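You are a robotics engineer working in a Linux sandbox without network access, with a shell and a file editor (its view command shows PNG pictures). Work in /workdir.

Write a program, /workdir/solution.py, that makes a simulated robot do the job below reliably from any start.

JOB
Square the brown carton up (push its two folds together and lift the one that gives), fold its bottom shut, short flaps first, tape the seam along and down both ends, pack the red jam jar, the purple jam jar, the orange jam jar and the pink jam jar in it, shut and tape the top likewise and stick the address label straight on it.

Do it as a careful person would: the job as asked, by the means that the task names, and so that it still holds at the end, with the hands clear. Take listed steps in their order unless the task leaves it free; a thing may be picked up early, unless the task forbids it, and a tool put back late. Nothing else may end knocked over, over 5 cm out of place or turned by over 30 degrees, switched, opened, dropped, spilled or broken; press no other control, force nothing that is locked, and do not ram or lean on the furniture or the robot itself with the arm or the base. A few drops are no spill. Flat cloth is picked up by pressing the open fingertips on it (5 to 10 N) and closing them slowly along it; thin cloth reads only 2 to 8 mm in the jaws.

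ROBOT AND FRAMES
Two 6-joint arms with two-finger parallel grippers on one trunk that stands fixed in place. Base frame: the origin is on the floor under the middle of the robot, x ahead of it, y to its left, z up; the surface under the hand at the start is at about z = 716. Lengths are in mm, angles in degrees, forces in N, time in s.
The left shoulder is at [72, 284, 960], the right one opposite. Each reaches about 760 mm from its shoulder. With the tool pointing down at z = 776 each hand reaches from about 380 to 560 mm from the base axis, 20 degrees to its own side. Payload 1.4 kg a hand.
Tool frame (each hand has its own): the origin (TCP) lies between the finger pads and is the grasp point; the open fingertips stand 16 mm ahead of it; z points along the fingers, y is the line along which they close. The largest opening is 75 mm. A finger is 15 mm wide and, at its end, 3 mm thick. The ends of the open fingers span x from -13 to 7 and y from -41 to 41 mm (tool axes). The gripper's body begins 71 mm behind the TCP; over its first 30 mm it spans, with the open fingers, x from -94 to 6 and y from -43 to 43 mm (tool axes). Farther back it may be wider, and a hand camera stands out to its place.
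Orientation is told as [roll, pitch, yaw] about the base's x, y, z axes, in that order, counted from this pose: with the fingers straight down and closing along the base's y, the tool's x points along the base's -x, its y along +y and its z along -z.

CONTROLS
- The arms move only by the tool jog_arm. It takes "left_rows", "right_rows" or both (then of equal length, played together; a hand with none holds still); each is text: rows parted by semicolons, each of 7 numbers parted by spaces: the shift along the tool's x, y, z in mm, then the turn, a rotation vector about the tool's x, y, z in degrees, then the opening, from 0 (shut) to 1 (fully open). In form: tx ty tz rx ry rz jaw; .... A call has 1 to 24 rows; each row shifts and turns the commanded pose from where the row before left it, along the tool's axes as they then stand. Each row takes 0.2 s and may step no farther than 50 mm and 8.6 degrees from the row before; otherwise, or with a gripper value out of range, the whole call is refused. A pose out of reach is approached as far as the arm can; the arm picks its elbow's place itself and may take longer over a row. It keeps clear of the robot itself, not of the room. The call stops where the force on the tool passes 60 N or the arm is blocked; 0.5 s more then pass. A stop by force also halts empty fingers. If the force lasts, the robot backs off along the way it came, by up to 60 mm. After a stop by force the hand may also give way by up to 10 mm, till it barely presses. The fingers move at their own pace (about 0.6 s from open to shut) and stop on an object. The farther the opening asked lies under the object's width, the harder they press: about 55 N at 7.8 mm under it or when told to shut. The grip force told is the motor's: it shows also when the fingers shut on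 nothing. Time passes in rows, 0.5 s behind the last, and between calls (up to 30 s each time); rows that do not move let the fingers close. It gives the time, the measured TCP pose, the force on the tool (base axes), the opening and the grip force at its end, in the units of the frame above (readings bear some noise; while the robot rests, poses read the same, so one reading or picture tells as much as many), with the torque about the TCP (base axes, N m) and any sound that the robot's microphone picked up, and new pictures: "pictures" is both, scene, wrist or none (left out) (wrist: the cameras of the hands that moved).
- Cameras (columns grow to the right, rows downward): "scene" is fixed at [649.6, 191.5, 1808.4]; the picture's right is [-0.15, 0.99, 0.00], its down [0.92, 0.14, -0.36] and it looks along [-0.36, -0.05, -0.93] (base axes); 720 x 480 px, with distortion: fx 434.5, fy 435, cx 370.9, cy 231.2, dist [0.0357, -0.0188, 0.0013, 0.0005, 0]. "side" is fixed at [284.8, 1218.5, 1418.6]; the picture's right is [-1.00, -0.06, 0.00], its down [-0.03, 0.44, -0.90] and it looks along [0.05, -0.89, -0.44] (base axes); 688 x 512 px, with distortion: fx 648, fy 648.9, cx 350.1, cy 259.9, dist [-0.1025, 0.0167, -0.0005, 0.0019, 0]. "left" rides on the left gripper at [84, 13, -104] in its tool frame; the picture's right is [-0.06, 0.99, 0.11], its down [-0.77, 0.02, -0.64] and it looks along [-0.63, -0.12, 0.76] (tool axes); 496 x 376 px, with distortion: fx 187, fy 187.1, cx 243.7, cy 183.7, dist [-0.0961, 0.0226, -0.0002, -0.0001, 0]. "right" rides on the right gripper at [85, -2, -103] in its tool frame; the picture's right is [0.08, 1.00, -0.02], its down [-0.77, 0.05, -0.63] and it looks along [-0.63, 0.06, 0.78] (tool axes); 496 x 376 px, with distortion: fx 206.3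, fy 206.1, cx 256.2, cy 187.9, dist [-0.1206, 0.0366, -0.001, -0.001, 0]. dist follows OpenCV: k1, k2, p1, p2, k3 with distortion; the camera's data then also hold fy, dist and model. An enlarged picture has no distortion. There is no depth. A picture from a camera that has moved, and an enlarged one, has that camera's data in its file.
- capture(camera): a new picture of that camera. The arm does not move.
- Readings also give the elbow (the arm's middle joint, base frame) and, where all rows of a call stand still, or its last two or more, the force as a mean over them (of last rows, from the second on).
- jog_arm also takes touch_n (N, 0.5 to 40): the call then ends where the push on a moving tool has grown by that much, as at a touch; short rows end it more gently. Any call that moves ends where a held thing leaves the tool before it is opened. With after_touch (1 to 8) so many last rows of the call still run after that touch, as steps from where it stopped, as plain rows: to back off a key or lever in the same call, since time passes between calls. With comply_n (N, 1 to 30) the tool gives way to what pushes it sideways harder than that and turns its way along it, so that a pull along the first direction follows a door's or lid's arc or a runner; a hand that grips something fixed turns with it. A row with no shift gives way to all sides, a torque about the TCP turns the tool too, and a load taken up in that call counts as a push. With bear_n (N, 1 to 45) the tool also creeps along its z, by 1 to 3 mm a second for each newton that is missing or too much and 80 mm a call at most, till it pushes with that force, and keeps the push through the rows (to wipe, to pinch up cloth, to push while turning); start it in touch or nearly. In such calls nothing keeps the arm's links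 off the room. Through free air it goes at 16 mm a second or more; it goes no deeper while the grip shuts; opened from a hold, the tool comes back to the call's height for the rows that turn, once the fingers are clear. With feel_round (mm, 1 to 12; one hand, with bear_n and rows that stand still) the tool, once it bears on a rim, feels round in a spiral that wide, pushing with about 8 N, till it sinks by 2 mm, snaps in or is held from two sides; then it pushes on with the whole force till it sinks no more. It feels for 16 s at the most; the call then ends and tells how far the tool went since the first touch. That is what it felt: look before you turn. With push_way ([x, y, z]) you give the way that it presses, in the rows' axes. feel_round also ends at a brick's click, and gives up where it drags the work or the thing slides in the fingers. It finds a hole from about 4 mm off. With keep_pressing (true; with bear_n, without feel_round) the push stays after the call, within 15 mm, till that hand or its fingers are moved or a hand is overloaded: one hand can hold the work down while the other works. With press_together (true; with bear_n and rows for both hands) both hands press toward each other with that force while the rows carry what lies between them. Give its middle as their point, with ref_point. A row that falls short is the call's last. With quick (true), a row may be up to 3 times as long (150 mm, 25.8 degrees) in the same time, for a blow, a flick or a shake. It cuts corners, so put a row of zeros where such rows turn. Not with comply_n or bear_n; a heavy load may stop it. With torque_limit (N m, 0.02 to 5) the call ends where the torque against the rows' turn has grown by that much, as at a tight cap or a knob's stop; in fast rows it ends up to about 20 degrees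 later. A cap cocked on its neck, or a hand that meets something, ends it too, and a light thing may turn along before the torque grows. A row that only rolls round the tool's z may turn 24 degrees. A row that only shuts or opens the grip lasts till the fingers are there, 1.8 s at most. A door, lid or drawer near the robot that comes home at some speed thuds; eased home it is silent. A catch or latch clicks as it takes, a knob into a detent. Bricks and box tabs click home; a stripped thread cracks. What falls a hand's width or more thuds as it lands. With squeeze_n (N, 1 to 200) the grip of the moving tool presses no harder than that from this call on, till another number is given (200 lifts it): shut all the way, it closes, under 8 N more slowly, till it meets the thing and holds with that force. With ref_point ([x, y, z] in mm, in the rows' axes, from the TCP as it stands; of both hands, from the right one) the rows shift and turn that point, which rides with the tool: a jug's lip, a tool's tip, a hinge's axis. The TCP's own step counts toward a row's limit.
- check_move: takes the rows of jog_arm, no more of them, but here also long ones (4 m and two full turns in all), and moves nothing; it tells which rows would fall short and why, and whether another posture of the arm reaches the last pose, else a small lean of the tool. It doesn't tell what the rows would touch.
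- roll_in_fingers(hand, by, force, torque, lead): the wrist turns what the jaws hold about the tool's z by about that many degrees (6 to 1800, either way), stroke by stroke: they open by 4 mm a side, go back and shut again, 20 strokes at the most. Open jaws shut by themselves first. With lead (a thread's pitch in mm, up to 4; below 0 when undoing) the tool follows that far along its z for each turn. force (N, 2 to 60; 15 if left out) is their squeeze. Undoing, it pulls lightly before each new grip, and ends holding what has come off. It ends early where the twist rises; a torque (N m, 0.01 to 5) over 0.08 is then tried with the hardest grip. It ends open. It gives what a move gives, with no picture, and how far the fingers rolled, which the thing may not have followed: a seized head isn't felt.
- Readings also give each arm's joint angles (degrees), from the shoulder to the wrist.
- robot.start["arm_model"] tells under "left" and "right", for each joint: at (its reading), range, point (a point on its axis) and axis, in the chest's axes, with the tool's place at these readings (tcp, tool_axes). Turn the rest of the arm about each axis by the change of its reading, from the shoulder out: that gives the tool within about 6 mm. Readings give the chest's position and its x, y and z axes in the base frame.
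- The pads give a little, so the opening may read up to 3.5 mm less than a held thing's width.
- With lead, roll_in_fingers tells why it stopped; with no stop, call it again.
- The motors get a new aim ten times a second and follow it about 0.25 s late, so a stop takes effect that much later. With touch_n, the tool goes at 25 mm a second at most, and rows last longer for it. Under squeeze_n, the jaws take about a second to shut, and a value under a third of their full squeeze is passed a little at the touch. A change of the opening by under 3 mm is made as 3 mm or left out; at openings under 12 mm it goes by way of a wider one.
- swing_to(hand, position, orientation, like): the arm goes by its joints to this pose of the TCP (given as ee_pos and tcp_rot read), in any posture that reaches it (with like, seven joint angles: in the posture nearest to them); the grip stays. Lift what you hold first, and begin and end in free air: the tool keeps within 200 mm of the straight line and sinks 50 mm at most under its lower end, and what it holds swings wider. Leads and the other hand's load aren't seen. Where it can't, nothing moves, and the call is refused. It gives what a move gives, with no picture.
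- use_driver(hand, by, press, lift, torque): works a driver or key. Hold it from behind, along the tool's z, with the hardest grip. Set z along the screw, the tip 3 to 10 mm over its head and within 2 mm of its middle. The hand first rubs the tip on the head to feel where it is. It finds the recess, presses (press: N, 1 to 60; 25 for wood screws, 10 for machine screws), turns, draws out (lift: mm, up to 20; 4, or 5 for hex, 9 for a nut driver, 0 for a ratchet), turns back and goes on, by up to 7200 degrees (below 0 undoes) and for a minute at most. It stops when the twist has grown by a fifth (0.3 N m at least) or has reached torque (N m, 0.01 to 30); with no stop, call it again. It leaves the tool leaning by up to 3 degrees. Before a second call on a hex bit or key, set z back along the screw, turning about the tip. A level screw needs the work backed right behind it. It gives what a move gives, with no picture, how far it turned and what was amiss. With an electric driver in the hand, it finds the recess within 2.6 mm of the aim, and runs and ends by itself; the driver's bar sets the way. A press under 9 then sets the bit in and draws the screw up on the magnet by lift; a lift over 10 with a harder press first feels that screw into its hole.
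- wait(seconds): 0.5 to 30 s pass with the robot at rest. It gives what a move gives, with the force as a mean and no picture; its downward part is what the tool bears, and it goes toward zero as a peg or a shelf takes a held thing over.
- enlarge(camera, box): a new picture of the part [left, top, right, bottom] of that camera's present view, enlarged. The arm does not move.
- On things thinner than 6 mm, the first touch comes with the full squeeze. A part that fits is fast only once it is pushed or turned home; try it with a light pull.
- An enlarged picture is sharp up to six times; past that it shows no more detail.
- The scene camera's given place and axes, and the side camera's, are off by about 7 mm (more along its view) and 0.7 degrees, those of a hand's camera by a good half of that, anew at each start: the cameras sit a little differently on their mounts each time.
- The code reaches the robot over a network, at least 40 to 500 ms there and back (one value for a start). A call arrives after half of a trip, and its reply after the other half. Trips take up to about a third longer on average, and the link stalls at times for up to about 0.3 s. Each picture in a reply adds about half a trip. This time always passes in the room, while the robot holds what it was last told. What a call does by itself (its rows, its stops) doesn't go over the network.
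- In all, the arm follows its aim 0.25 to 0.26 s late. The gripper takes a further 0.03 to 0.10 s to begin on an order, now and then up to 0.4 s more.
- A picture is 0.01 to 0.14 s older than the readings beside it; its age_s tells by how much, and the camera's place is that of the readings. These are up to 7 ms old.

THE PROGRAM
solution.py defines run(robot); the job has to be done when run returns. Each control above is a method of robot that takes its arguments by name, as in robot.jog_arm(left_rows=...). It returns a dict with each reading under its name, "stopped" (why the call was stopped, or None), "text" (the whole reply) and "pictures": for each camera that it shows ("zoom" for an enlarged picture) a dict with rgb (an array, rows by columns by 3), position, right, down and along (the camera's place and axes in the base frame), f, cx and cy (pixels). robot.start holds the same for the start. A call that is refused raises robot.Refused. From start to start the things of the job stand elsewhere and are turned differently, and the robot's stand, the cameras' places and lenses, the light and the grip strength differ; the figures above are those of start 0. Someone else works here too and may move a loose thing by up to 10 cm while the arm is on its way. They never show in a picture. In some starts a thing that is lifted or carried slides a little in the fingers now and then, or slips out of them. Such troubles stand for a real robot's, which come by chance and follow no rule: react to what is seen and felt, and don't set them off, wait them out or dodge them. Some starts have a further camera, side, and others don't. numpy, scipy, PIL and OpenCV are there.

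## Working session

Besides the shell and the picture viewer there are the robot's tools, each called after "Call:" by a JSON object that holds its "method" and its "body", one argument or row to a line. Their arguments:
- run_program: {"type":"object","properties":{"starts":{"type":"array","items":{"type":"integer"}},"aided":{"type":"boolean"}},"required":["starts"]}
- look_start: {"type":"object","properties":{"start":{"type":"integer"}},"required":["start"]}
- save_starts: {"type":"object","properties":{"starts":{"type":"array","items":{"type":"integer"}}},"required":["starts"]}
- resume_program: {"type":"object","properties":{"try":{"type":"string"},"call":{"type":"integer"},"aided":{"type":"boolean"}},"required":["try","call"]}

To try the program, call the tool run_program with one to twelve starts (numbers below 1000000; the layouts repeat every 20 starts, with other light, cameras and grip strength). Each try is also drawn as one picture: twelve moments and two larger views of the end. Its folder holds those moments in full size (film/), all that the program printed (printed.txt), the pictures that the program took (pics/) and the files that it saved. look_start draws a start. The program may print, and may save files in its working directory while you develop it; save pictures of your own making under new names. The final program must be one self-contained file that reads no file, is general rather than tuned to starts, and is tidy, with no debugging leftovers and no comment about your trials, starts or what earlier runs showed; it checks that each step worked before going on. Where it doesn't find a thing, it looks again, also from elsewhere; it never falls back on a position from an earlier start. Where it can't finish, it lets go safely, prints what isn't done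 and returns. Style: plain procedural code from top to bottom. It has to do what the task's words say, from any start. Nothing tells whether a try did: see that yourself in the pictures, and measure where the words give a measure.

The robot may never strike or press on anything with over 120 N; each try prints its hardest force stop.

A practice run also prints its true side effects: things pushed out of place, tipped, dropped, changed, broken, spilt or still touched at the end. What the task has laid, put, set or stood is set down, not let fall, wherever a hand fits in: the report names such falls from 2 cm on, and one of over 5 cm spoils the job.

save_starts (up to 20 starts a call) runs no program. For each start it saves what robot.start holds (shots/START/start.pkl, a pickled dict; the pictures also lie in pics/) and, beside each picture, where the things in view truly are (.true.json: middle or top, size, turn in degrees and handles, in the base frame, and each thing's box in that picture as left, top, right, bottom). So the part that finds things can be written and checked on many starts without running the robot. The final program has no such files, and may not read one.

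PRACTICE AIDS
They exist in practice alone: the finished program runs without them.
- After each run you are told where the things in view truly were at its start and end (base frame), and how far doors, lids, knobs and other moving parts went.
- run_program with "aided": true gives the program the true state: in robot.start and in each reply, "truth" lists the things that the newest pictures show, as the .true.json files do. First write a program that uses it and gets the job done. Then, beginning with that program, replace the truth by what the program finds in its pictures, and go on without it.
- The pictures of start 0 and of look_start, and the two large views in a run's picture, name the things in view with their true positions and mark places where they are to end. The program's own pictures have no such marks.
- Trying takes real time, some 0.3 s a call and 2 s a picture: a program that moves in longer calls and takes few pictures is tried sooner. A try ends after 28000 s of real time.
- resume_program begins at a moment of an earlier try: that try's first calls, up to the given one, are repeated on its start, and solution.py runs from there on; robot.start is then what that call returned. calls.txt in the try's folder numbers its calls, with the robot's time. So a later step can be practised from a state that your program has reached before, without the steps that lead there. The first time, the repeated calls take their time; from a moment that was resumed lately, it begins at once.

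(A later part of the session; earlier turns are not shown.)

View /workdir/out/m0.png

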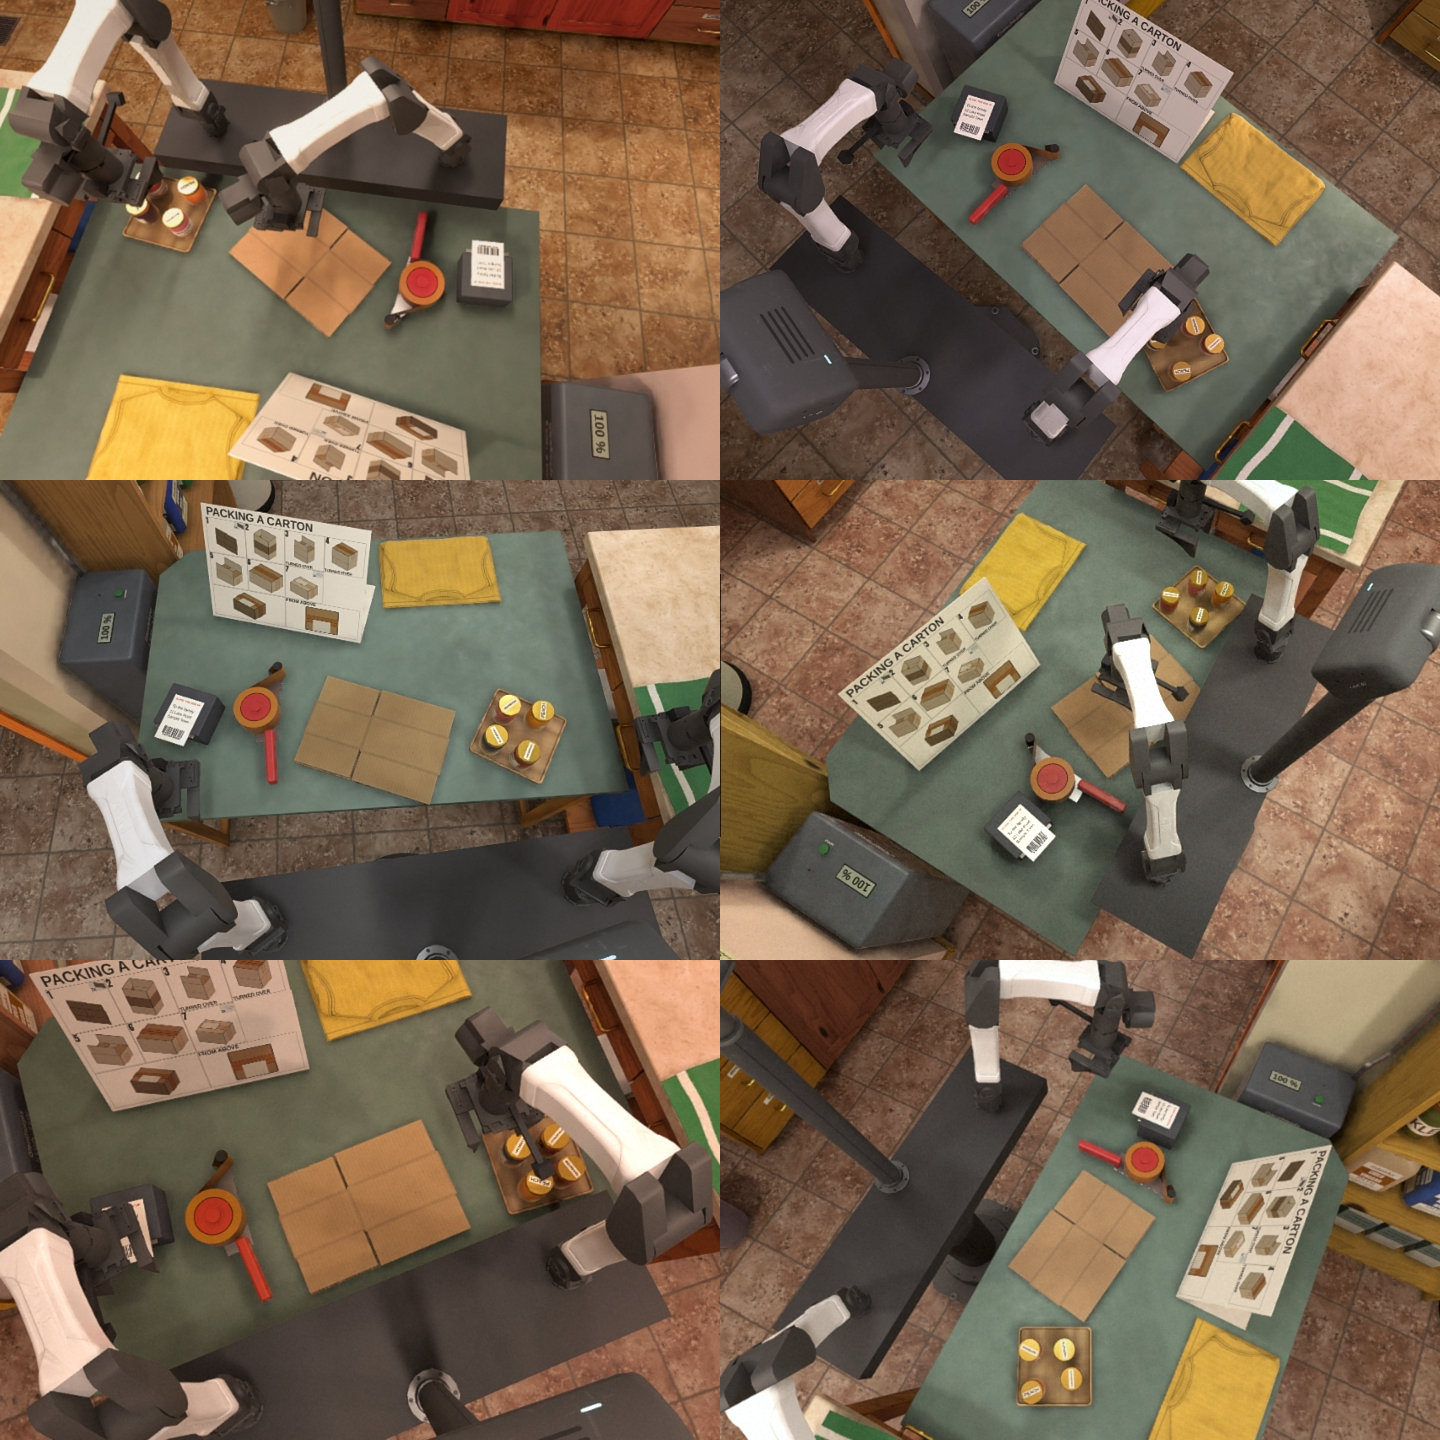

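```bash
cd /workdir; python3 - <<'E'
import json
for s in range(20):
    T={}
    for c in ('scene','side','left','right'):
        try: t=json.load(open(f'/workdir/shots/{s}/pics/000_{c}.true.json'))['things']
        except: continue
        for x in t:
            T[(x['name'],str(x.get('centre')))]=x
    print(s,end=' ')
    j=0
    for (n,_),x in T.items():
        if 'flap' in n or 'wall' in n: continue
        if n=='jam jar':
            j+=1
            if j>1: continue
        if 'size' not in x: print('\n     ',x); continue
        print(n.replace('brown ',''),[int(v) for v in x.get('centre',x.get('top'))],[int(v) for v in x['size']],int(x['yaw']),x.get('handles',''),end='| ')
    print()
E
```

```text
0 carton [369, 43, 718] [200, 96, 4] -121 | jam jar [200, -473, 756] [55, 55, 71] 165 | carton inside [333, 65, 794] [188, 138] -121 | address label [305, 418, 791] [76, 114, 0] -88 | 
1 carton [471, -79, 725] [200, 96, 4] -97 | jam jar [461, -507, 761] [49, 49, 64] -11 | carton inside [430, -74, 802] [188, 138] -97 | address label [544, 339, 799] [76, 114, 0] -69 | jar tray [420, -450, 730] [183, 183, 12] -25 | label feeder [568, 348, 761] [120, 118, 75] -69 | red tape gun [478, 178, 753] [307, 125, 58] -3 [[384.0, 165.0, 753.0]]| 
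2 jam jar [361, -297, 760] [56, 56, 73] 146 | carton inside [461, 131, 797] [188, 138] -116 | address label [549, 507, 793] [76, 114, 0] -115 | 
      {'name': 'hand towel', 'centre': [296.0, -746.0, 879.0], 'corners': [[450.0, -533.0, 879.0], [151.0, -525.0, 879.0], [135.0, -967.0, 879.0], [434.0, -975.0, 879.0]], 'top_z': 879.0, 'own_corners': [[135.0, -967.0, 879.0], [434.0, -975.0, 879.0], [450.0, -533.0, 879.0], [151.0, -525.0, 879.0]], 'lies_open': 1.0, 'box': [-30, -20, 214, 254]}

      {'name': 'soap bar drawer', 'centre': [329.0, -684.0, 774.0], 'handles': [[340.0, -520.0, 789.0]], 'moves': 'slides', 'axis': [0.07, 1.0, 0.0], 'now': 0.0, 'shut_open': [0.0, 270.0], 'box': [207, 123, 229, 190]}
jar tray [424, -307, 724] [190, 190, 11] 54 | label feeder [572, 495, 756] [120, 118, 75] -115 | red tape gun [530, 320, 747] [307, 125, 58] 0 [[437.0, 303.0, 747.0]]| 
3 jam jar [354, -365, 765] [52, 52, 68] 19 | carton inside [303, 29, 805] [188, 138] -114 | address label [369, 367, 802] [76, 114, 0] -103 | 
4 carton [321, 45, 730] [200, 96, 4] -89 | jam jar [297, -417, 769] [55, 55, 71] 116 | carton inside [279, 45, 807] [188, 138] -89 | address label [430, 412, 804] [76, 114, 0] -97 | label feeder [456, 409, 766] [120, 118, 75] -97 | red tape gun [370, 246, 757] [307, 125, 58] 3 [[278.0, 223.0, 757.0]]| jar tray [275, -385, 734] [183, 183, 11] 174 | 
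5 jam jar [581, -218, 764] [54, 54, 70] -60 | carton inside [417, 180, 802] [188, 138] -98 | address label [463, 517, 799] [76, 114, 0] -89 | 
      {'name': 'hand towel', 'centre': [322.0, -706.0, 884.0], 'corners': [[457.0, -480.0, 885.0], [158.0, -499.0, 885.0], [182.0, -941.0, 885.0], [480.0, -922.0, 885.0]], 'top_z': 885.0, 'own_corners': [[182.0, -941.0, 885.0], [480.0, -922.0, 885.0], [457.0, -480.0, 885.0], [158.0, -499.0, 885.0]], 'lies_open': 1.0, 'box': [-11, -18, 302, 239]}

      {'name': 'soap bar drawer', 'centre': [349.0, -641.0, 779.0], 'handles': [[346.0, -477.0, 795.0]], 'moves': 'slides', 'axis': [-0.02, 1.0, 0.0], 'now': 0.0, 'shut_open': [0.0, 270.0]}
label feeder [489, 517, 761] [120, 118, 75] -89 | red tape gun [461, 365, 753] [307, 125, 58] 1 [[368.0, 346.0, 753.0]]| 
      {'name': 'moth block drawer', 'centre': [673.0, -635.0, 779.0], 'handles': [[670.0, -471.0, 795.0]], 'moves': 'slides', 'axis': [-0.02, 1.0, 0.0], 'now': 0.0, 'shut_open': [0.0, 270.0]}
jar tray [529, -214, 730] [185, 185, 12] 117 | 
6 jam jar [435, -270, 765] [54, 54, 71] -175 | carton inside [362, 48, 803] [188, 138] -77 | address label [500, 518, 799] [76, 114, 0] -106 | 
      {'name': 'hand towel', 'centre': [317.0, -743.0, 885.0], 'corners': [[456.0, -520.0, 885.0], [157.0, -532.0, 885.0], [172.0, -975.0, 885.0], [471.0, -962.0, 885.0]], 'top_z': 885.0, 'own_corners': [[172.0, -975.0, 885.0], [471.0, -962.0, 885.0], [456.0, -520.0, 885.0], [157.0, -532.0, 885.0]], 'lies_open': 1.0, 'box': [-51, -8, 218, 252]}

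      {'name': 'soap bar drawer', 'centre': [345.0, -678.0, 780.0], 'handles': [[345.0, -514.0, 795.0]], 'moves': 'slides', 'axis': [0.0, 1.0, 0.0], 'now': 0.0, 'shut_open': [0.0, 270.0], 'box': [209, 106, 224, 177]}

7 carton [425, -54, 725] [200, 96, 4] -115 | jam jar [414, -411, 763] [53, 53, 69] 178 | carton inside [387, -36, 802] [188, 138] -115 | address label [481, 346, 799] [76, 114, 0] -104 | label feeder [506, 340, 761] [120, 118, 75] -104 | red tape gun [456, 195, 752] [307, 125, 58] -5 [[361.0, 186.0, 752.0]]| 
      {'name': 'hand towel', 'centre': [174.0, -869.0, 884.0], 'corners': [[338.0, -663.0, 884.0], [40.0, -641.0, 884.0], [5.0, -1082.0, 884.0], [303.0, -1104.0, 884.0]], 'top_z': 884.0, 'own_corners': [[5.0, -1082.0, 884.0], [303.0, -1104.0, 884.0], [338.0, -663.0, 884.0], [40.0, -641.0, 884.0]], 'lies_open': 1.0, 'box': [-47, -9, 182, 235]}

      {'name': 'soap bar drawer', 'centre': [210.0, -808.0, 779.0], 'handles': [[229.0, -645.0, 794.0]], 'moves': 'slides', 'axis': [0.11, 0.99, 0.0], 'now': 0.0, 'shut_open': [0.0, 270.0], 'box': [156, 62, 196, 202]}
jar tray [375, -462, 729] [189, 189, 12] 176 | 
8 carton [490, 56, 728] [200, 96, 4] -92 | jam jar [404, -410, 764] [50, 50, 65] 81 | carton inside [448, 58, 805] [188, 138] -92 | address label [417, 453, 802] [76, 114, 0] -76 | 
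      {'name': 'hand towel', 'centre': [326.0, -770.0, 887.0], 'corners': [[457.0, -541.0, 887.0], [159.0, -565.0, 887.0], [190.0, -1007.0, 887.0], [488.0, -983.0, 887.0]], 'top_z': 887.0, 'own_corners': [[190.0, -1007.0, 887.0], [488.0, -983.0, 887.0], [457.0, -541.0, 887.0], [159.0, -565.0, 887.0]], 'lies_open': 1.0, 'box': [-15, 4, 270, 276]}

      {'name': 'soap bar drawer', 'centre': [352.0, -704.0, 782.0], 'handles': [[346.0, -540.0, 798.0]], 'moves': 'slides', 'axis': [-0.04, 1.0, 0.0], 'now': 0.0, 'shut_open': [0.0, 270.0]}
label feeder [442, 459, 764] [120, 118, 75] -76 | red tape gun [457, 305, 755] [307, 125, 58] -5 [[362.0, 297.0, 755.0]]| jar tray [469, -369, 733] [184, 184, 12] -112 | 
9 carton [431, 82, 712] [200, 96, 4] -81 | jam jar [501, -255, 749] [51, 51, 67] 113 | carton inside [389, 76, 789] [188, 138] -81 | address label [482, 434, 785] [76, 114, 0] -71 | red tape gun [477, 273, 739] [307, 125, 58] 7 [[386.0, 245.0, 739.0]]| 
10 carton [360, 188, 722] [200, 96, 4] -88 | jam jar [407, -265, 759] [52, 52, 68] -36 | carton inside [318, 187, 799] [188, 138] -88 | address label [370, 560, 796] [76, 114, 0] -51 | jar tray [410, -191, 726] [177, 177, 12] 132 | 
11 carton [348, 9, 730] [200, 96, 4] -93 | jam jar [367, -402, 765] [49, 49, 64] 61 | carton inside [306, 11, 807] [188, 138] -93 | address label [375, 349, 803] [76, 114, 0] -93 | jar tray [350, -479, 734] [184, 184, 11] -149 | 
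12 carton [437, -86, 714] [200, 96, 4] -87 | jam jar [433, -513, 749] [49, 49, 64] -130 | carton inside [395, -88, 791] [188, 138] -87 | address label [445, 341, 787] [76, 114, 0] -98 | label feeder [471, 337, 750] [120, 118, 75] -98 | jar tray [390, -479, 718] [184, 184, 12] -93 | red tape gun [473, 167, 741] [307, 125, 58] -3 [[379.0, 155.0, 741.0]]| 
      {'name': 'soap bar drawer', 'centre': [292.0, -822.0, 768.0], 'handles': [[303.0, -659.0, 783.0]], 'moves': 'slides', 'axis': [0.07, 1.0, 0.0], 'now': 0.0, 'shut_open': [0.0, 270.0], 'box': [-10, -4, 112, 196]}

13 carton [337, 91, 714] [200, 96, 4] -99 | jam jar [455, -335, 751] [53, 53, 69] 73 | carton inside [295, 97, 790] [188, 138] -99 | address label [362, 433, 787] [76, 114, 0] -83 | jar tray [402, -309, 718] [200, 200, 11] 113 | 
14 carton [450, 0, 717] [200, 96, 4] -75 | jam jar [528, -445, 753] [49, 49, 65] 168 | carton inside [409, -10, 794] [188, 138] -75 | address label [540, 400, 790] [76, 114, 0] -119 | 
      {'name': 'hand towel', 'centre': [360.0, -872.0, 876.0], 'corners': [[495.0, -646.0, 876.0], [196.0, -665.0, 876.0], [221.0, -1107.0, 876.0], [519.0, -1088.0, 876.0]], 'top_z': 876.0, 'own_corners': [[221.0, -1107.0, 876.0], [519.0, -1088.0, 876.0], [495.0, -646.0, 876.0], [196.0, -665.0, 876.0]], 'lies_open': 1.0, 'box': [-10, 110, 218, 253]}

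      {'name': 'soap bar drawer', 'centre': [387.0, -807.0, 771.0], 'handles': [[384.0, -643.0, 786.0]], 'moves': 'slides', 'axis': [-0.02, 1.0, 0.0], 'now': 0.0, 'shut_open': [0.0, 270.0], 'box': [204, 107, 229, 222]}
label feeder [563, 387, 753] [120, 118, 75] -119 | red tape gun [476, 210, 744] [307, 125, 58] 16 [[391.0, 167.0, 744.0]]| jar tray [447, -422, 721] [203, 203, 12] -161 | 
15 carton [504, 59, 712] [200, 96, 4] -69 | jam jar [512, -391, 751] [55, 55, 72] 128 | carton inside [465, 44, 789] [188, 138] -69 | address label [539, 456, 786] [76, 114, 0] -97 | 
      {'name': 'hand towel', 'centre': [331.0, -786.0, 871.0], 'corners': [[476.0, -567.0, 871.0], [177.0, -572.0, 871.0], [180.0, -1014.0, 871.0], [479.0, -1009.0, 871.0]], 'top_z': 871.0, 'own_corners': [[180.0, -1014.0, 871.0], [479.0, -1009.0, 871.0], [476.0, -567.0, 871.0], [177.0, -572.0, 871.0]], 'lies_open': 1.0, 'box': [-36, -23, 267, 260]}

      {'name': 'soap bar drawer', 'centre': [361.0, -723.0, 766.0], 'handles': [[365.0, -558.0, 782.0]], 'moves': 'slides', 'axis': [0.03, 1.0, 0.0], 'now': 0.0, 'shut_open': [0.0, 270.0]}
label feeder [565, 453, 748] [120, 118, 75] -97 | red tape gun [488, 292, 739] [307, 125, 58] -2 [[394.0, 278.0, 739.0]]| jar tray [554, -348, 716] [186, 186, 12] 78 | 
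16 carton [426, -1, 713] [200, 96, 4] -97 | jam jar [434, -439, 752] [55, 55, 71] -117 | carton inside [384, 5, 790] [188, 138] -97 | address label [551, 404, 786] [76, 114, 0] -108 | label feeder [575, 396, 749] [120, 118, 75] -108 | red tape gun [468, 214, 740] [307, 125, 58] 5 [[376.0, 189.0, 740.0]]| 
      {'name': 'hand towel', 'centre': [345.0, -856.0, 872.0], 'corners': [[482.0, -631.0, 872.0], [184.0, -647.0, 872.0], [203.0, -1089.0, 872.0], [502.0, -1073.0, 872.0]], 'top_z': 872.0, 'own_corners': [[203.0, -1089.0, 872.0], [502.0, -1073.0, 872.0], [482.0, -631.0, 872.0], [184.0, -647.0, 872.0]], 'lies_open': 1.0, 'box': [-5, 132, 200, 291]}

      {'name': 'soap bar drawer', 'centre': [373.0, -791.0, 767.0], 'handles': [[371.0, -627.0, 782.0]], 'moves': 'slides', 'axis': [-0.01, 1.0, 0.0], 'now': 0.0, 'shut_open': [0.0, 270.0], 'box': [161, 120, 207, 250]}
jar tray [485, -426, 717] [176, 176, 12] -134 | 
17 carton [413, -35, 726] [200, 96, 4] -88 | jam jar [502, -402, 765] [54, 54, 71] 76 | carton inside [371, -36, 803] [188, 138] -88 | address label [367, 360, 799] [76, 114, 0] -115 | label feeder [390, 349, 762] [120, 118, 75] -115 | 
      {'name': 'hand towel', 'centre': [302.0, -889.0, 885.0], 'corners': [[433.0, -661.0, 885.0], [135.0, -684.0, 885.0], [166.0, -1126.0, 885.0], [464.0, -1102.0, 885.0]], 'top_z': 885.0, 'own_corners': [[166.0, -1126.0, 885.0], [464.0, -1102.0, 885.0], [433.0, -661.0, 885.0], [135.0, -684.0, 885.0]], 'lies_open': 1.0, 'box': [-25, 55, 204, 280]}

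      {'name': 'soap bar drawer', 'centre': [328.0, -824.0, 780.0], 'handles': [[322.0, -659.0, 795.0]], 'moves': 'slides', 'axis': [-0.04, 1.0, 0.0], 'now': 0.0, 'shut_open': [0.0, 270.0], 'box': [201, 157, 218, 218]}
red tape gun [424, 184, 753] [307, 125, 58] 2 [[331.0, 163.0, 753.0]]| jar tray [482, -443, 730] [203, 203, 12] -171 | 
18 jam jar [416, -338, 752] [51, 51, 66] -123 | carton inside [389, 114, 792] [188, 138] -111 | address label [495, 429, 789] [76, 114, 0] -59 | 
19 carton [441, 152, 726] [200, 96, 4] -85 | jam jar [397, -208, 762] [50, 50, 66] -114 | carton inside [399, 149, 803] [188, 138] -85 | address label [448, 555, 800] [76, 114, 0] -91 | 
      {'name': 'hand towel', 'centre': [390.0, -713.0, 885.0], 'corners': [[516.0, -483.0, 885.0], [219.0, -512.0, 885.0], [259.0, -953.0, 885.0], [556.0, -923.0, 885.0]], 'top_z': 885.0, 'own_corners': [[259.0, -953.0, 885.0], [556.0, -923.0, 885.0], [516.0, -483.0, 885.0], [219.0, -512.0, 885.0]], 'lies_open': 1.0, 'box': [-22, 64, 224, 253]}
```

```bash
cd /workdir; cat > solution.py <<'E'
import json
def run(robot):
    print(json.dumps(robot.start.get('truth')))
    print([a for a in dir(robot) if not a.startswith('_')])
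    for cam,box in [('scene',[190,15,390,170]),('scene',[195,20,300,100]),('scene',[275,35,380,115]),('scene',[205,85,375,170]),('scene',[200,170,340,310]),('scene',[140,190,240,280]),('scene',[285,190,465,330]),('scene',[460,200,575,310])]:
        r=robot.enlarge(camera=cam,box=box)
        p=r['pictures']['zoom']
        print({k:(v.shape if k=='rgb' else v) for k,v in p.items()}, r['text'])
    r=robot.capture(camera='side')
    print(r.keys())
E
python3 -c "
from PIL import Image
import pickle,numpy as np
a=[pickle.load(open(f'shots/{s}/start.pkl','rb'))['pictures']['side']['rgb'] for s in (1,2,3,4,5,6)]
Image.fromarray(np.vstack([np.hstack(a[i:i+2]) for i in (0,2,4)])).save('out/s.png')"
```

```text
(no output)
```

Call:
{"method": "run_program", "body": {
  "starts": [2],
  "aided": true
}}

```text
start 2: the program ran to its end; ended at 6 s after 9 calls; force stops 0; side effects: none; picture: runs/002_start2/film.png
truly, at the start (base frame, mm): jam jar middle [361.0, -297.0, 760.0], turned 146.0 degrees; brown carton inside top [461.0, 131.0, 797.0], turned -116.0 degrees; jam jar middle [409.0, -232.0, 760.0], turned 15.0 degrees; jam jar middle [455.0, -356.0, 760.0], turned -19.0 degrees; jam jar middle [480.0, -281.0, 760.0], turned 119.0 degrees; address label middle [549.0, 507.0, 793.0], turned -115.0 degrees; hand towel middle [296.0, -746.0, 879.0], its own corners [[135.0, -967.0, 879.0], [434.0, -975.0, 879.0], [450.0, -533.0, 879.0], [151.0, -525.0, 879.0]], 100% lying open; soap bar drawer middle [329.0, -684.0, 774.0], slid to 0.0 (shut 0.0, open 270.0); jar tray middle [424.0, -307.0, 724.0], turned 54.0 degrees; label feeder middle [572.0, 495.0, 756.0], turned -115.0 degrees; red tape gun middle [530.0, 320.0, 747.0], turned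 0.0 degrees; brown carton left bottom flap middle [436.0, 171.0, 727.0], turned to 0.0 degrees (shut 90.0, open 0.0); brown carton front bottom flap middle [422.0, 150.0, 720.0], turned to 0.0 degrees (shut 90.0, open 0.0)
truly, at the end (base frame, mm): jam jar middle [361.0, -297.0, 760.0], turned 146.0 degrees; brown carton inside top [461.0, 131.0, 797.0], turned -116.0 degrees; jam jar middle [409.0, -232.0, 760.0], turned 15.0 degrees; jam jar middle [455.0, -356.0, 760.0], turned -19.0 degrees; jam jar middle [480.0, -281.0, 760.0], turned 119.0 degrees; address label middle [549.0, 507.0, 793.0], turned -115.0 degrees; hand towel middle [296.0, -746.0, 879.0], its own corners [[135.0, -967.0, 879.0], [434.0, -975.0, 879.0], [450.0, -533.0, 879.0], [151.0, -525.0, 879.0]], 100% lying open; soap bar drawer middle [329.0, -684.0, 774.0], slid to 0.0 (shut 0.0, open 270.0); jar tray middle [424.0, -307.0, 724.0], turned 54.0 degrees; label feeder middle [572.0, 495.0, 756.0], turned -115.0 degrees; red tape gun middle [530.0, 320.0, 747.0], turned 0.0 degrees; brown carton left bottom flap middle [436.0, 171.0, 727.0], turned to 0.0 degrees (shut 90.0, open 0.0); brown carton front bottom flap middle [422.0, 150.0, 720.0], turned to 0.0 degrees (shut 90.0, open 0.0)
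truly, parts that move: soap bar drawer slides from 0 (shut) to 270 (open) mm: 0 at the start, 0 to 0 on the way, 0 at the end; brown carton left bottom flap turns from 90 (shut) to 0 (open) degrees: 0 at the start, 0 to 0 on the way, 0 at the end; brown carton front bottom flap turns from 90 (shut) to 0 (open) degrees: 0 at the start, 0 to 0 on the way, 0 at the end
 'start']
{'position': array([  90.1,  105.3, 1852.7]), 'right': array([-0.1293, -0.9916,  0.    ]), 'down': array([-0.921 ,  0.1201, -0.3706]), 'along': array([ 0.3675, -0.0479, -0.9288]), 'f': 1470.9, 'cx': 616.2, 'cy': 670.1, 'age_s': 0.095, 'rgb': (482, 720, 3)} 3.09 times; it has an f, cx and cy of its own
{'position': array([  90.1,  105.3, 1852.7]), 'right': array([-0.1293, -0.9916,  0.    ]), 'down': array([-0.921 ,  0.1201, -0.3706]), 'along': array([ 0.3675, -0.0479, -0.9288]), 'f': 2840.2, 'cx': 1108.3, 'cy': 1263.8, 'age_s': 0.111, 'rgb': (482, 720, 3)} 5.96 times; it has an f, cx and cy of its own
{'position': array([  90.1,  105.3, 1852.7]), 'right': array([-0.1293, -0.9916,  0.    ]), 'down': array([-0.921 ,  0.1201, -0.3706]), 'along': array([ 0.3675, -0.0479, -0.9288]), 'f': 2852.1, 'cx': 630.6, 'cy': 1176.9, 'age_s': 0.107, 'rgb': (482, 720, 3)} 5.99 times; it has an f, cx and cy of its own
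{'position': array([  90.1,  105.3, 1852.7]), 'right': array([-0.1293, -0.9916,  0.    ]), 'down': array([-0.921 ,  0.1201, -0.3706]), 'along': array([ 0.3675, -0.0479, -0.9288]), 'f': 2011.3, 'cx': 709.5, 'cy': 678.4, 'age_s': 0.071, 'rgb': (482, 720, 3)} 4.22 times; it has an f, cx and cy of its own
{'position': array([  90.1,  105.3, 1852.7]), 'right': array([-0.1293, -0.9916,  0.    ]), 'down': array([-0.921 ,  0.1201, -0.3706]), 'along': array([ 0.3675, -0.0479, -0.9288]), 'f': 1636.6, 'cx': 713.0, 'cy': 209.5, 'age_s': 0.098, 'rgb': (482, 720, 3)} 3.44 times; it has an f, cx and cy of its own
{'position': array([  90.1,  105.3, 1852.7]), 'right': array([-0.1293, -0.9916,  0.    ]), 'down': array([-0.921 ,  0.1201, -0.3706]), 'along': array([ 0.3675, -0.0479, -0.9288]), 'f': 2539.9, 'cx': 1336.2, 'cy': 218.6, 'age_s': 0.088, 'rgb': (482, 720, 3)} 5.33 times; it has an f, cx and cy of its own
{'position': array([  90.1,  105.3, 1852.7]), 'right': array([-0.1293, -0.9916,  0.    ]), 'down': array([-0.921 ,  0.1201, -0.3706]), 'along': array([ 0.3675, -0.0479, -0.9288]), 'f': 1636.6, 'cx': 351.5, 'cy': 140.5, 'age_s': 0.068, 'rgb': (482, 720, 3)} 3.44 times; it has an f, cx and cy of its own
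{'position': array([  90.1,  105.3, 1852.7]), 'right': array([-0.1293, -0.9916,  0.    ]), 'down': array([-0.921 ,  0.1201, -0.3706]), 'along': array([ 0.3675, -0.0479, -0.9288]), 'f': 2079.1, 'cx': -274.7, 'cy': 135.0, 'age_s': 0.114, 'rgb': (482, 720, 3)} 4.36 times; it has an f, cx and cy of its own
dict_keys(['stopped', 'text', 'taken', 'truth', 'pictures'])
```

View /workdir/out/s.png

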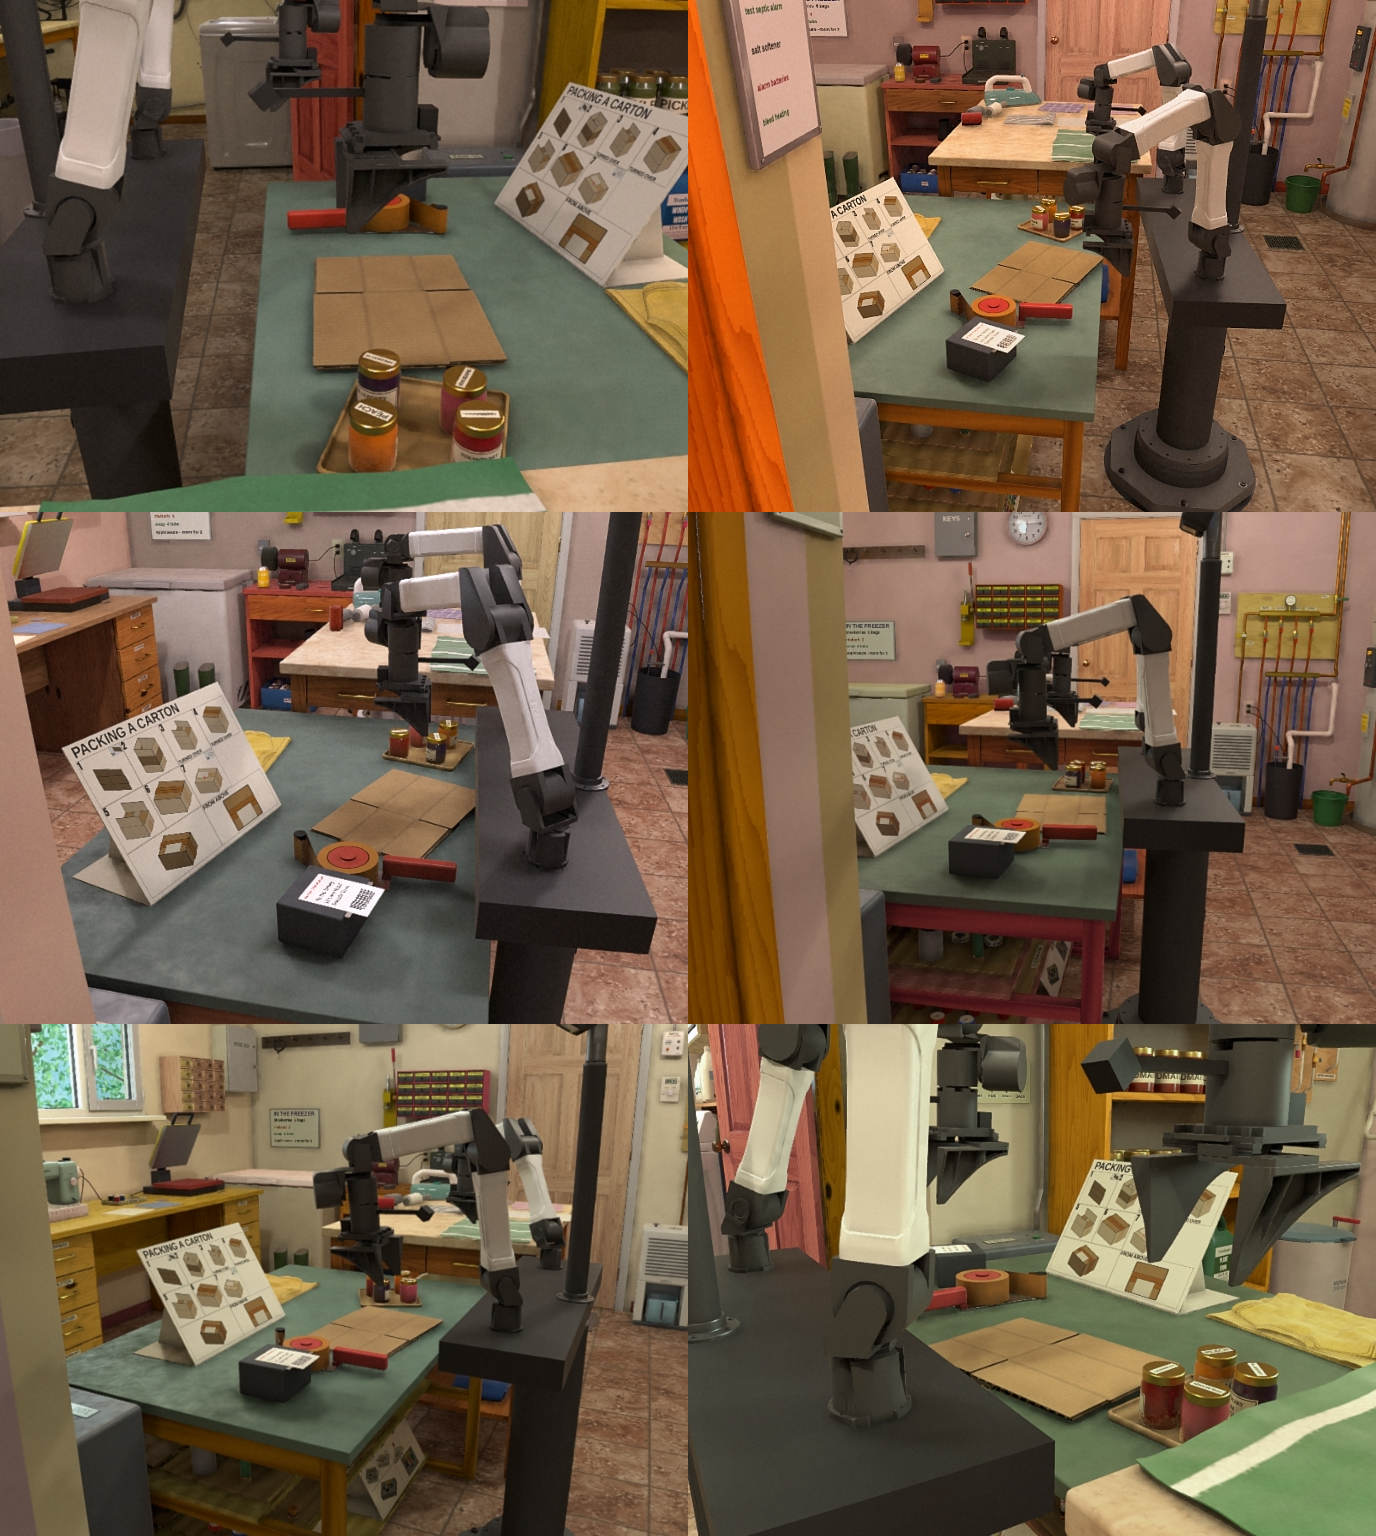

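```bash
cd /workdir; ls runs/* runs/002_start2/*; head -c 2500 runs/002_start2/printed.txt; sed -n 2p runs/002_start2/printed.txt;  cat runs/002_start2/calls.txt; cat > dev/m.py <<'E'
import sys,numpy as np
from PIL import Image,ImageDraw
# usage: m.py out cols width files...
out=sys.argv[1];cols=int(sys.argv[2]);w=int(sys.argv[3]);fs=sys.argv[4:]
ims=[Image.open(f).convert('RGB') for f in fs]
ims=[i.resize((w,int(i.height*w/i.width)),Image.LANCZOS) for i in ims]
h=max(i.height for i in ims);rows=(len(ims)+cols-1)//cols
M=Image.new('RGB',(w*cols,h*rows))
for k,i in enumerate(ims):
    ImageDraw.Draw(i).text((3,3),fs[k].split('/')[-1][:-4],fill=(255,255,0))
    M.paste(i,(k%cols*w,k//cols*h))
M.save(out)
E
python3 dev/m.py out/a.png 2 720 $(ls runs/002_start2/pics/*zoom*.png | head -4); python3 dev/m.py out/b.png 2 720 $(ls runs/002_start2/pics/*zoom*.png | tail -4)
```

```text
runs/002_start2/calls.txt
runs/002_start2/film.png
runs/002_start2/printed.txt
runs/002_start2/solution.py

runs/002_start2:
calls.txt
film
film.png
pics
printed.txt
solution.py

runs/002_start2/film:
00_0s.png
01_0s.png
02_0s.png
03_5s.png
04_5s.png
05_5s.png
06_5s.png
07_5s.png
08_5s.png
09_6s.png
10_6s.png
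11_6s.png

runs/002_start2/pics:
000_left.json
000_left.png
000_right.json
000_right.png
000_scene.json
000_scene.png
000_side.json
000_side.png
001_zoom.json
001_zoom.png
002_zoom.json
002_zoom.png
003_zoom.json
003_zoom.png
004_zoom.json
004_zoom.png
005_zoom.json
005_zoom.png
006_zoom.json
006_zoom.png
007_zoom.json
007_zoom.png
008_zoom.json
008_zoom.png
010_side.json
010_side.png
[{"name": "jam jar", "centre": [361.0, -297.0, 760.0], "size": [56.0, 56.0, 73.0], "yaw": 146.0, "tilt": 0, "foot_top_z": [723.0, 796.0]}, {"name": "brown carton inside", "top": [461.0, 131.0, 797.0], "size": [188.0, 138.0], "yaw": -116.0}, {"name": "jam jar", "centre": [409.0, -232.0, 760.0], "size": [56.0, 56.0, 73.0], "yaw": 15.0, "tilt": 0, "foot_top_z": [723.0, 796.0]}, {"name": "jam jar", "centre": [455.0, -356.0, 760.0], "size": [56.0, 56.0, 73.0], "yaw": -19.0, "tilt": 0, "foot_top_z": [723.0, 796.0]}, {"name": "jam jar", "centre": [480.0, -281.0, 760.0], "size": [56.0, 56.0, 73.0], "yaw": 119.0, "tilt": 0, "foot_top_z": [723.0, 796.0]}, {"name": "address label", "centre": [549.0, 507.0, 793.0], "size": [76.0, 114.0, 0.0], "yaw": -115.0, "tilt": 0, "foot_top_z": [793.0, 794.0]}, {"name": "hand towel", "centre": [296.0, -746.0, 879.0], "corners": [[450.0, -533.0, 879.0], [151.0, -525.0, 879.0], [135.0, -967.0, 879.0], [434.0, -975.0, 879.0]], "top_z": 879.0, "own_corners": [[135.0, -967.0, 879.0], [434.0, -975.0, 879.0], [450.0, -533.0, 879.0], [151.0, -525.0, 879.0]], "lies_open": 1.0}, {"name": "soap bar drawer", "centre": [329.0, -684.0, 774.0], "handles": [[340.0, -520.0, 789.0]], "moves": "slides", "axis": [0.07, 1.0, 0.0], "now": 0.0, "shut_open": [0.0, 270.0]}, {"name": "jar tray", "centre": [424.0, -307.0, 724.0], "size": [190.0, 190.0, 11.0], "yaw": 54.0, "tilt": 0, "foot_top_z":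 [718.0, 730.0]}, {"name": "label feeder", "centre": [572.0, 495.0, 756.0], "size": [120.0, 118.0, 75.0], "yaw": -115.0, "tilt": 0, "foot_top_z": [718.0, 793.0]}, {"name": "red tape gun", "centre": [530.0, 320.0, 747.0], "size": [307.0, 125.0, 58.0], "yaw": 0.0, "tilt": 0, "foot_top_z": [718.0, 776.0], "handles": [[437.0, 303.0, 747.0]]}, {"name": "brown carton left bottom flap", "centre": [436.0, 171.0, 727.0], "handles": [[399.0, 162.0, 727.0]], "moves": "turns", "axis": [-0.43, -0.9, 0.03], "pivot": [470.0, 154.0, 727.0], "now": 0.0, "shut_open": [90.0, 0.0]}, {"name": "brown carton front bottom flap", "centre": [422.0, 150.0, 720.0], "handles": [[409.0, 192.0, 720.0]], "moves": "turns", "axis": [0.43, 0.9, 0.0], "pivot": [456.0, 133.0, 720.0], "now": 0.0, "shut_open": [90.0, 0.0]}]
['Refused', 'start']
{'position': array([  90.1,  105.3, 1852.7]), 'right': array([-0.1293, -0.9916,  0.    ]), 'down': array([-0.921 ,  0.1201, -0.3706]), 'along': array([ 0.3675, -0.0479, -0.9288]), 'f': 1470.9, 'cx': 616.2, 'cy': 670.1, 'age_s': 0.095, 'rgb': (482, 720, 3)} 3.09 ti['Refused', 'start']
1 0.3 s enlarge
2 1.0 s enlarge
3 1.6 s enlarge
4 2.4 s enlarge
5 3.1 s enlarge
6 3.8 s enlarge
7 4.5 s enlarge
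8 5.2 s enlarge
9 5.9 s capture
```

View /workdir/out/a.png

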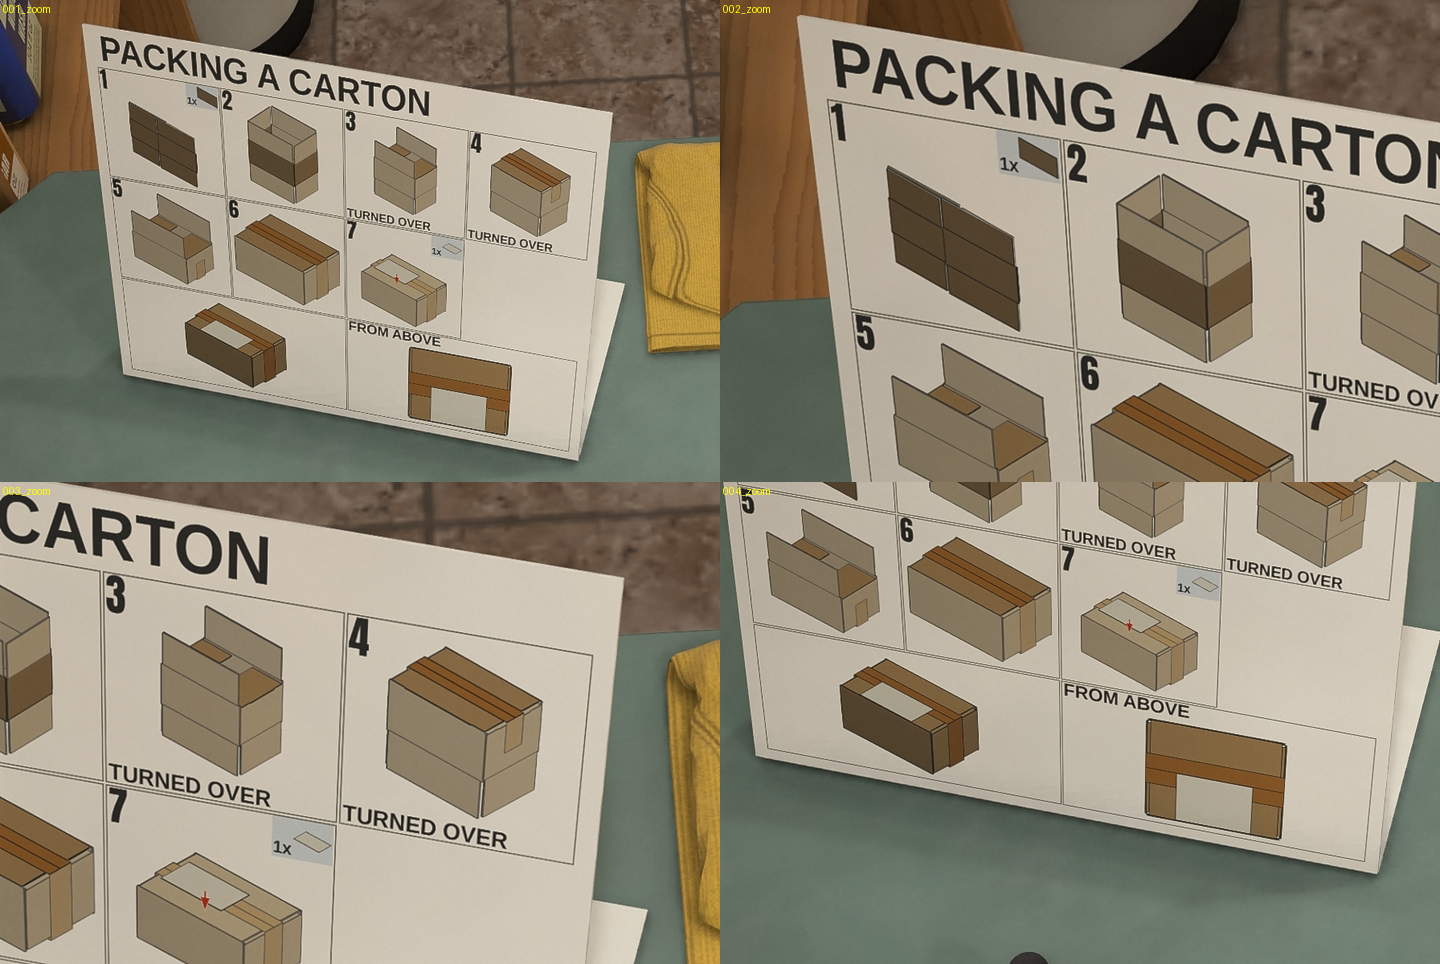

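View /workdir/out/b.png

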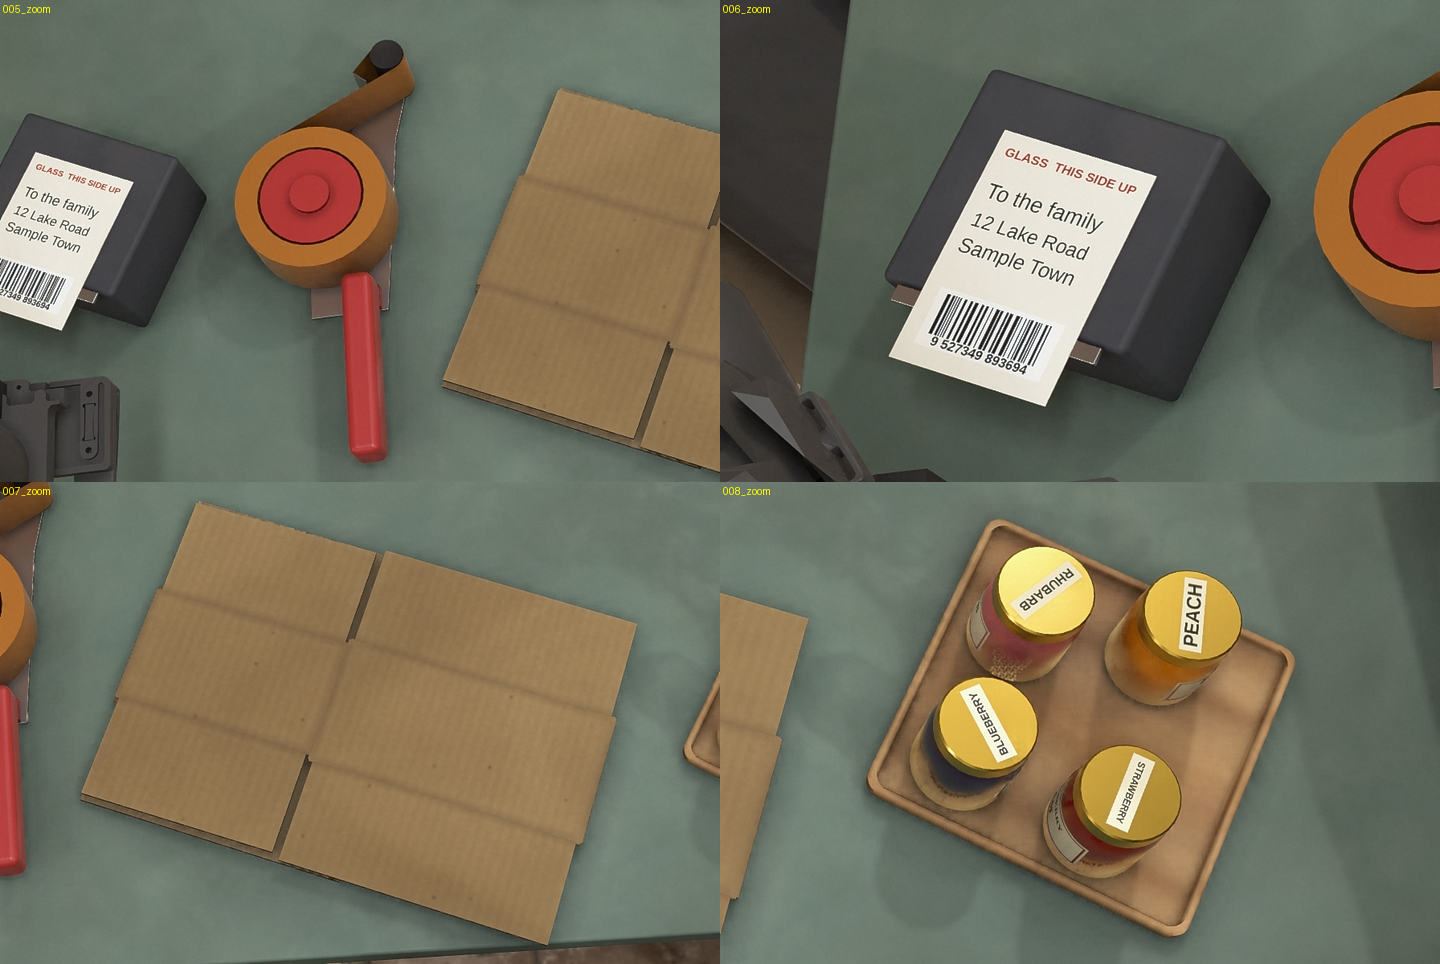

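```bash
cd /workdir; cat > solution.py <<'E'
import json,os,time
def run(robot):
    print(os.getcwd(), os.listdir('.'))
    def sh(r): print(r['clock'],r['right_ee_pos'],r['right_tcp_rot'],r['right_ft_force'],r['right_finger_gap'],r['stopped'],round(time.time()%1000,1))
    sh(robot.start)
    for i in range(3):
        r=robot.jog_arm(right_rows='0 0 0 0 0 0 1'); sh(r)
    print(r['text']); print(r.keys())
    r=robot.jog_arm(right_rows=';'.join(['-12 40 0 0 0 0 0']*10)); sh(r)
    for i in range(3):
        r=robot.jog_arm(right_rows='0 0 0 0 0 0 0'); sh(r)
    for i in range(4):
        r=robot.jog_arm(right_rows='0 2 0 0 0 0 0'); sh(r)
    for i in range(4):
        r=robot.jog_arm(right_rows='0 -2 0 0 0 0 0'); sh(r)
    r=robot.jog_arm(right_rows=';'.join(['0 0 20 0 0 0 0']*9)); sh(r)
    r=robot.jog_arm(right_rows=';'.join(['0 0 4 0 0 0 0']*20),touch_n=5,pictures='both'); sh(r)
    print(r['text'])
    for i in range(3):
        r=robot.jog_arm(right_rows='0 0 0 0 0 0 0'); sh(r)
    for i in range(4):
        r=robot.jog_arm(right_rows='0 0 3 0 0 0 0'); sh(r)
    for i in range(8):
        r=robot.jog_arm(right_rows='0 0 -3 0 0 0 0'); sh(r)
    r=robot.check_move(right_rows='0 0 -50 0 0 0 0;-300 0 0 0 0 0 0'); print(r)
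    r=robot.jog_arm(right_rows=';'.join(['0 0 -20 0 0 0 1']*4),pictures='both'); sh(r)
    print([t['name'] for t in r['truth']])
    for i in range(4):
        r=robot.jog_arm(right_rows=';'.join(['0 0 0 0 0 0 1']*24)); sh(r)
    print([t['name'] for t in r['truth']])
E
```

```text
(no output)
```

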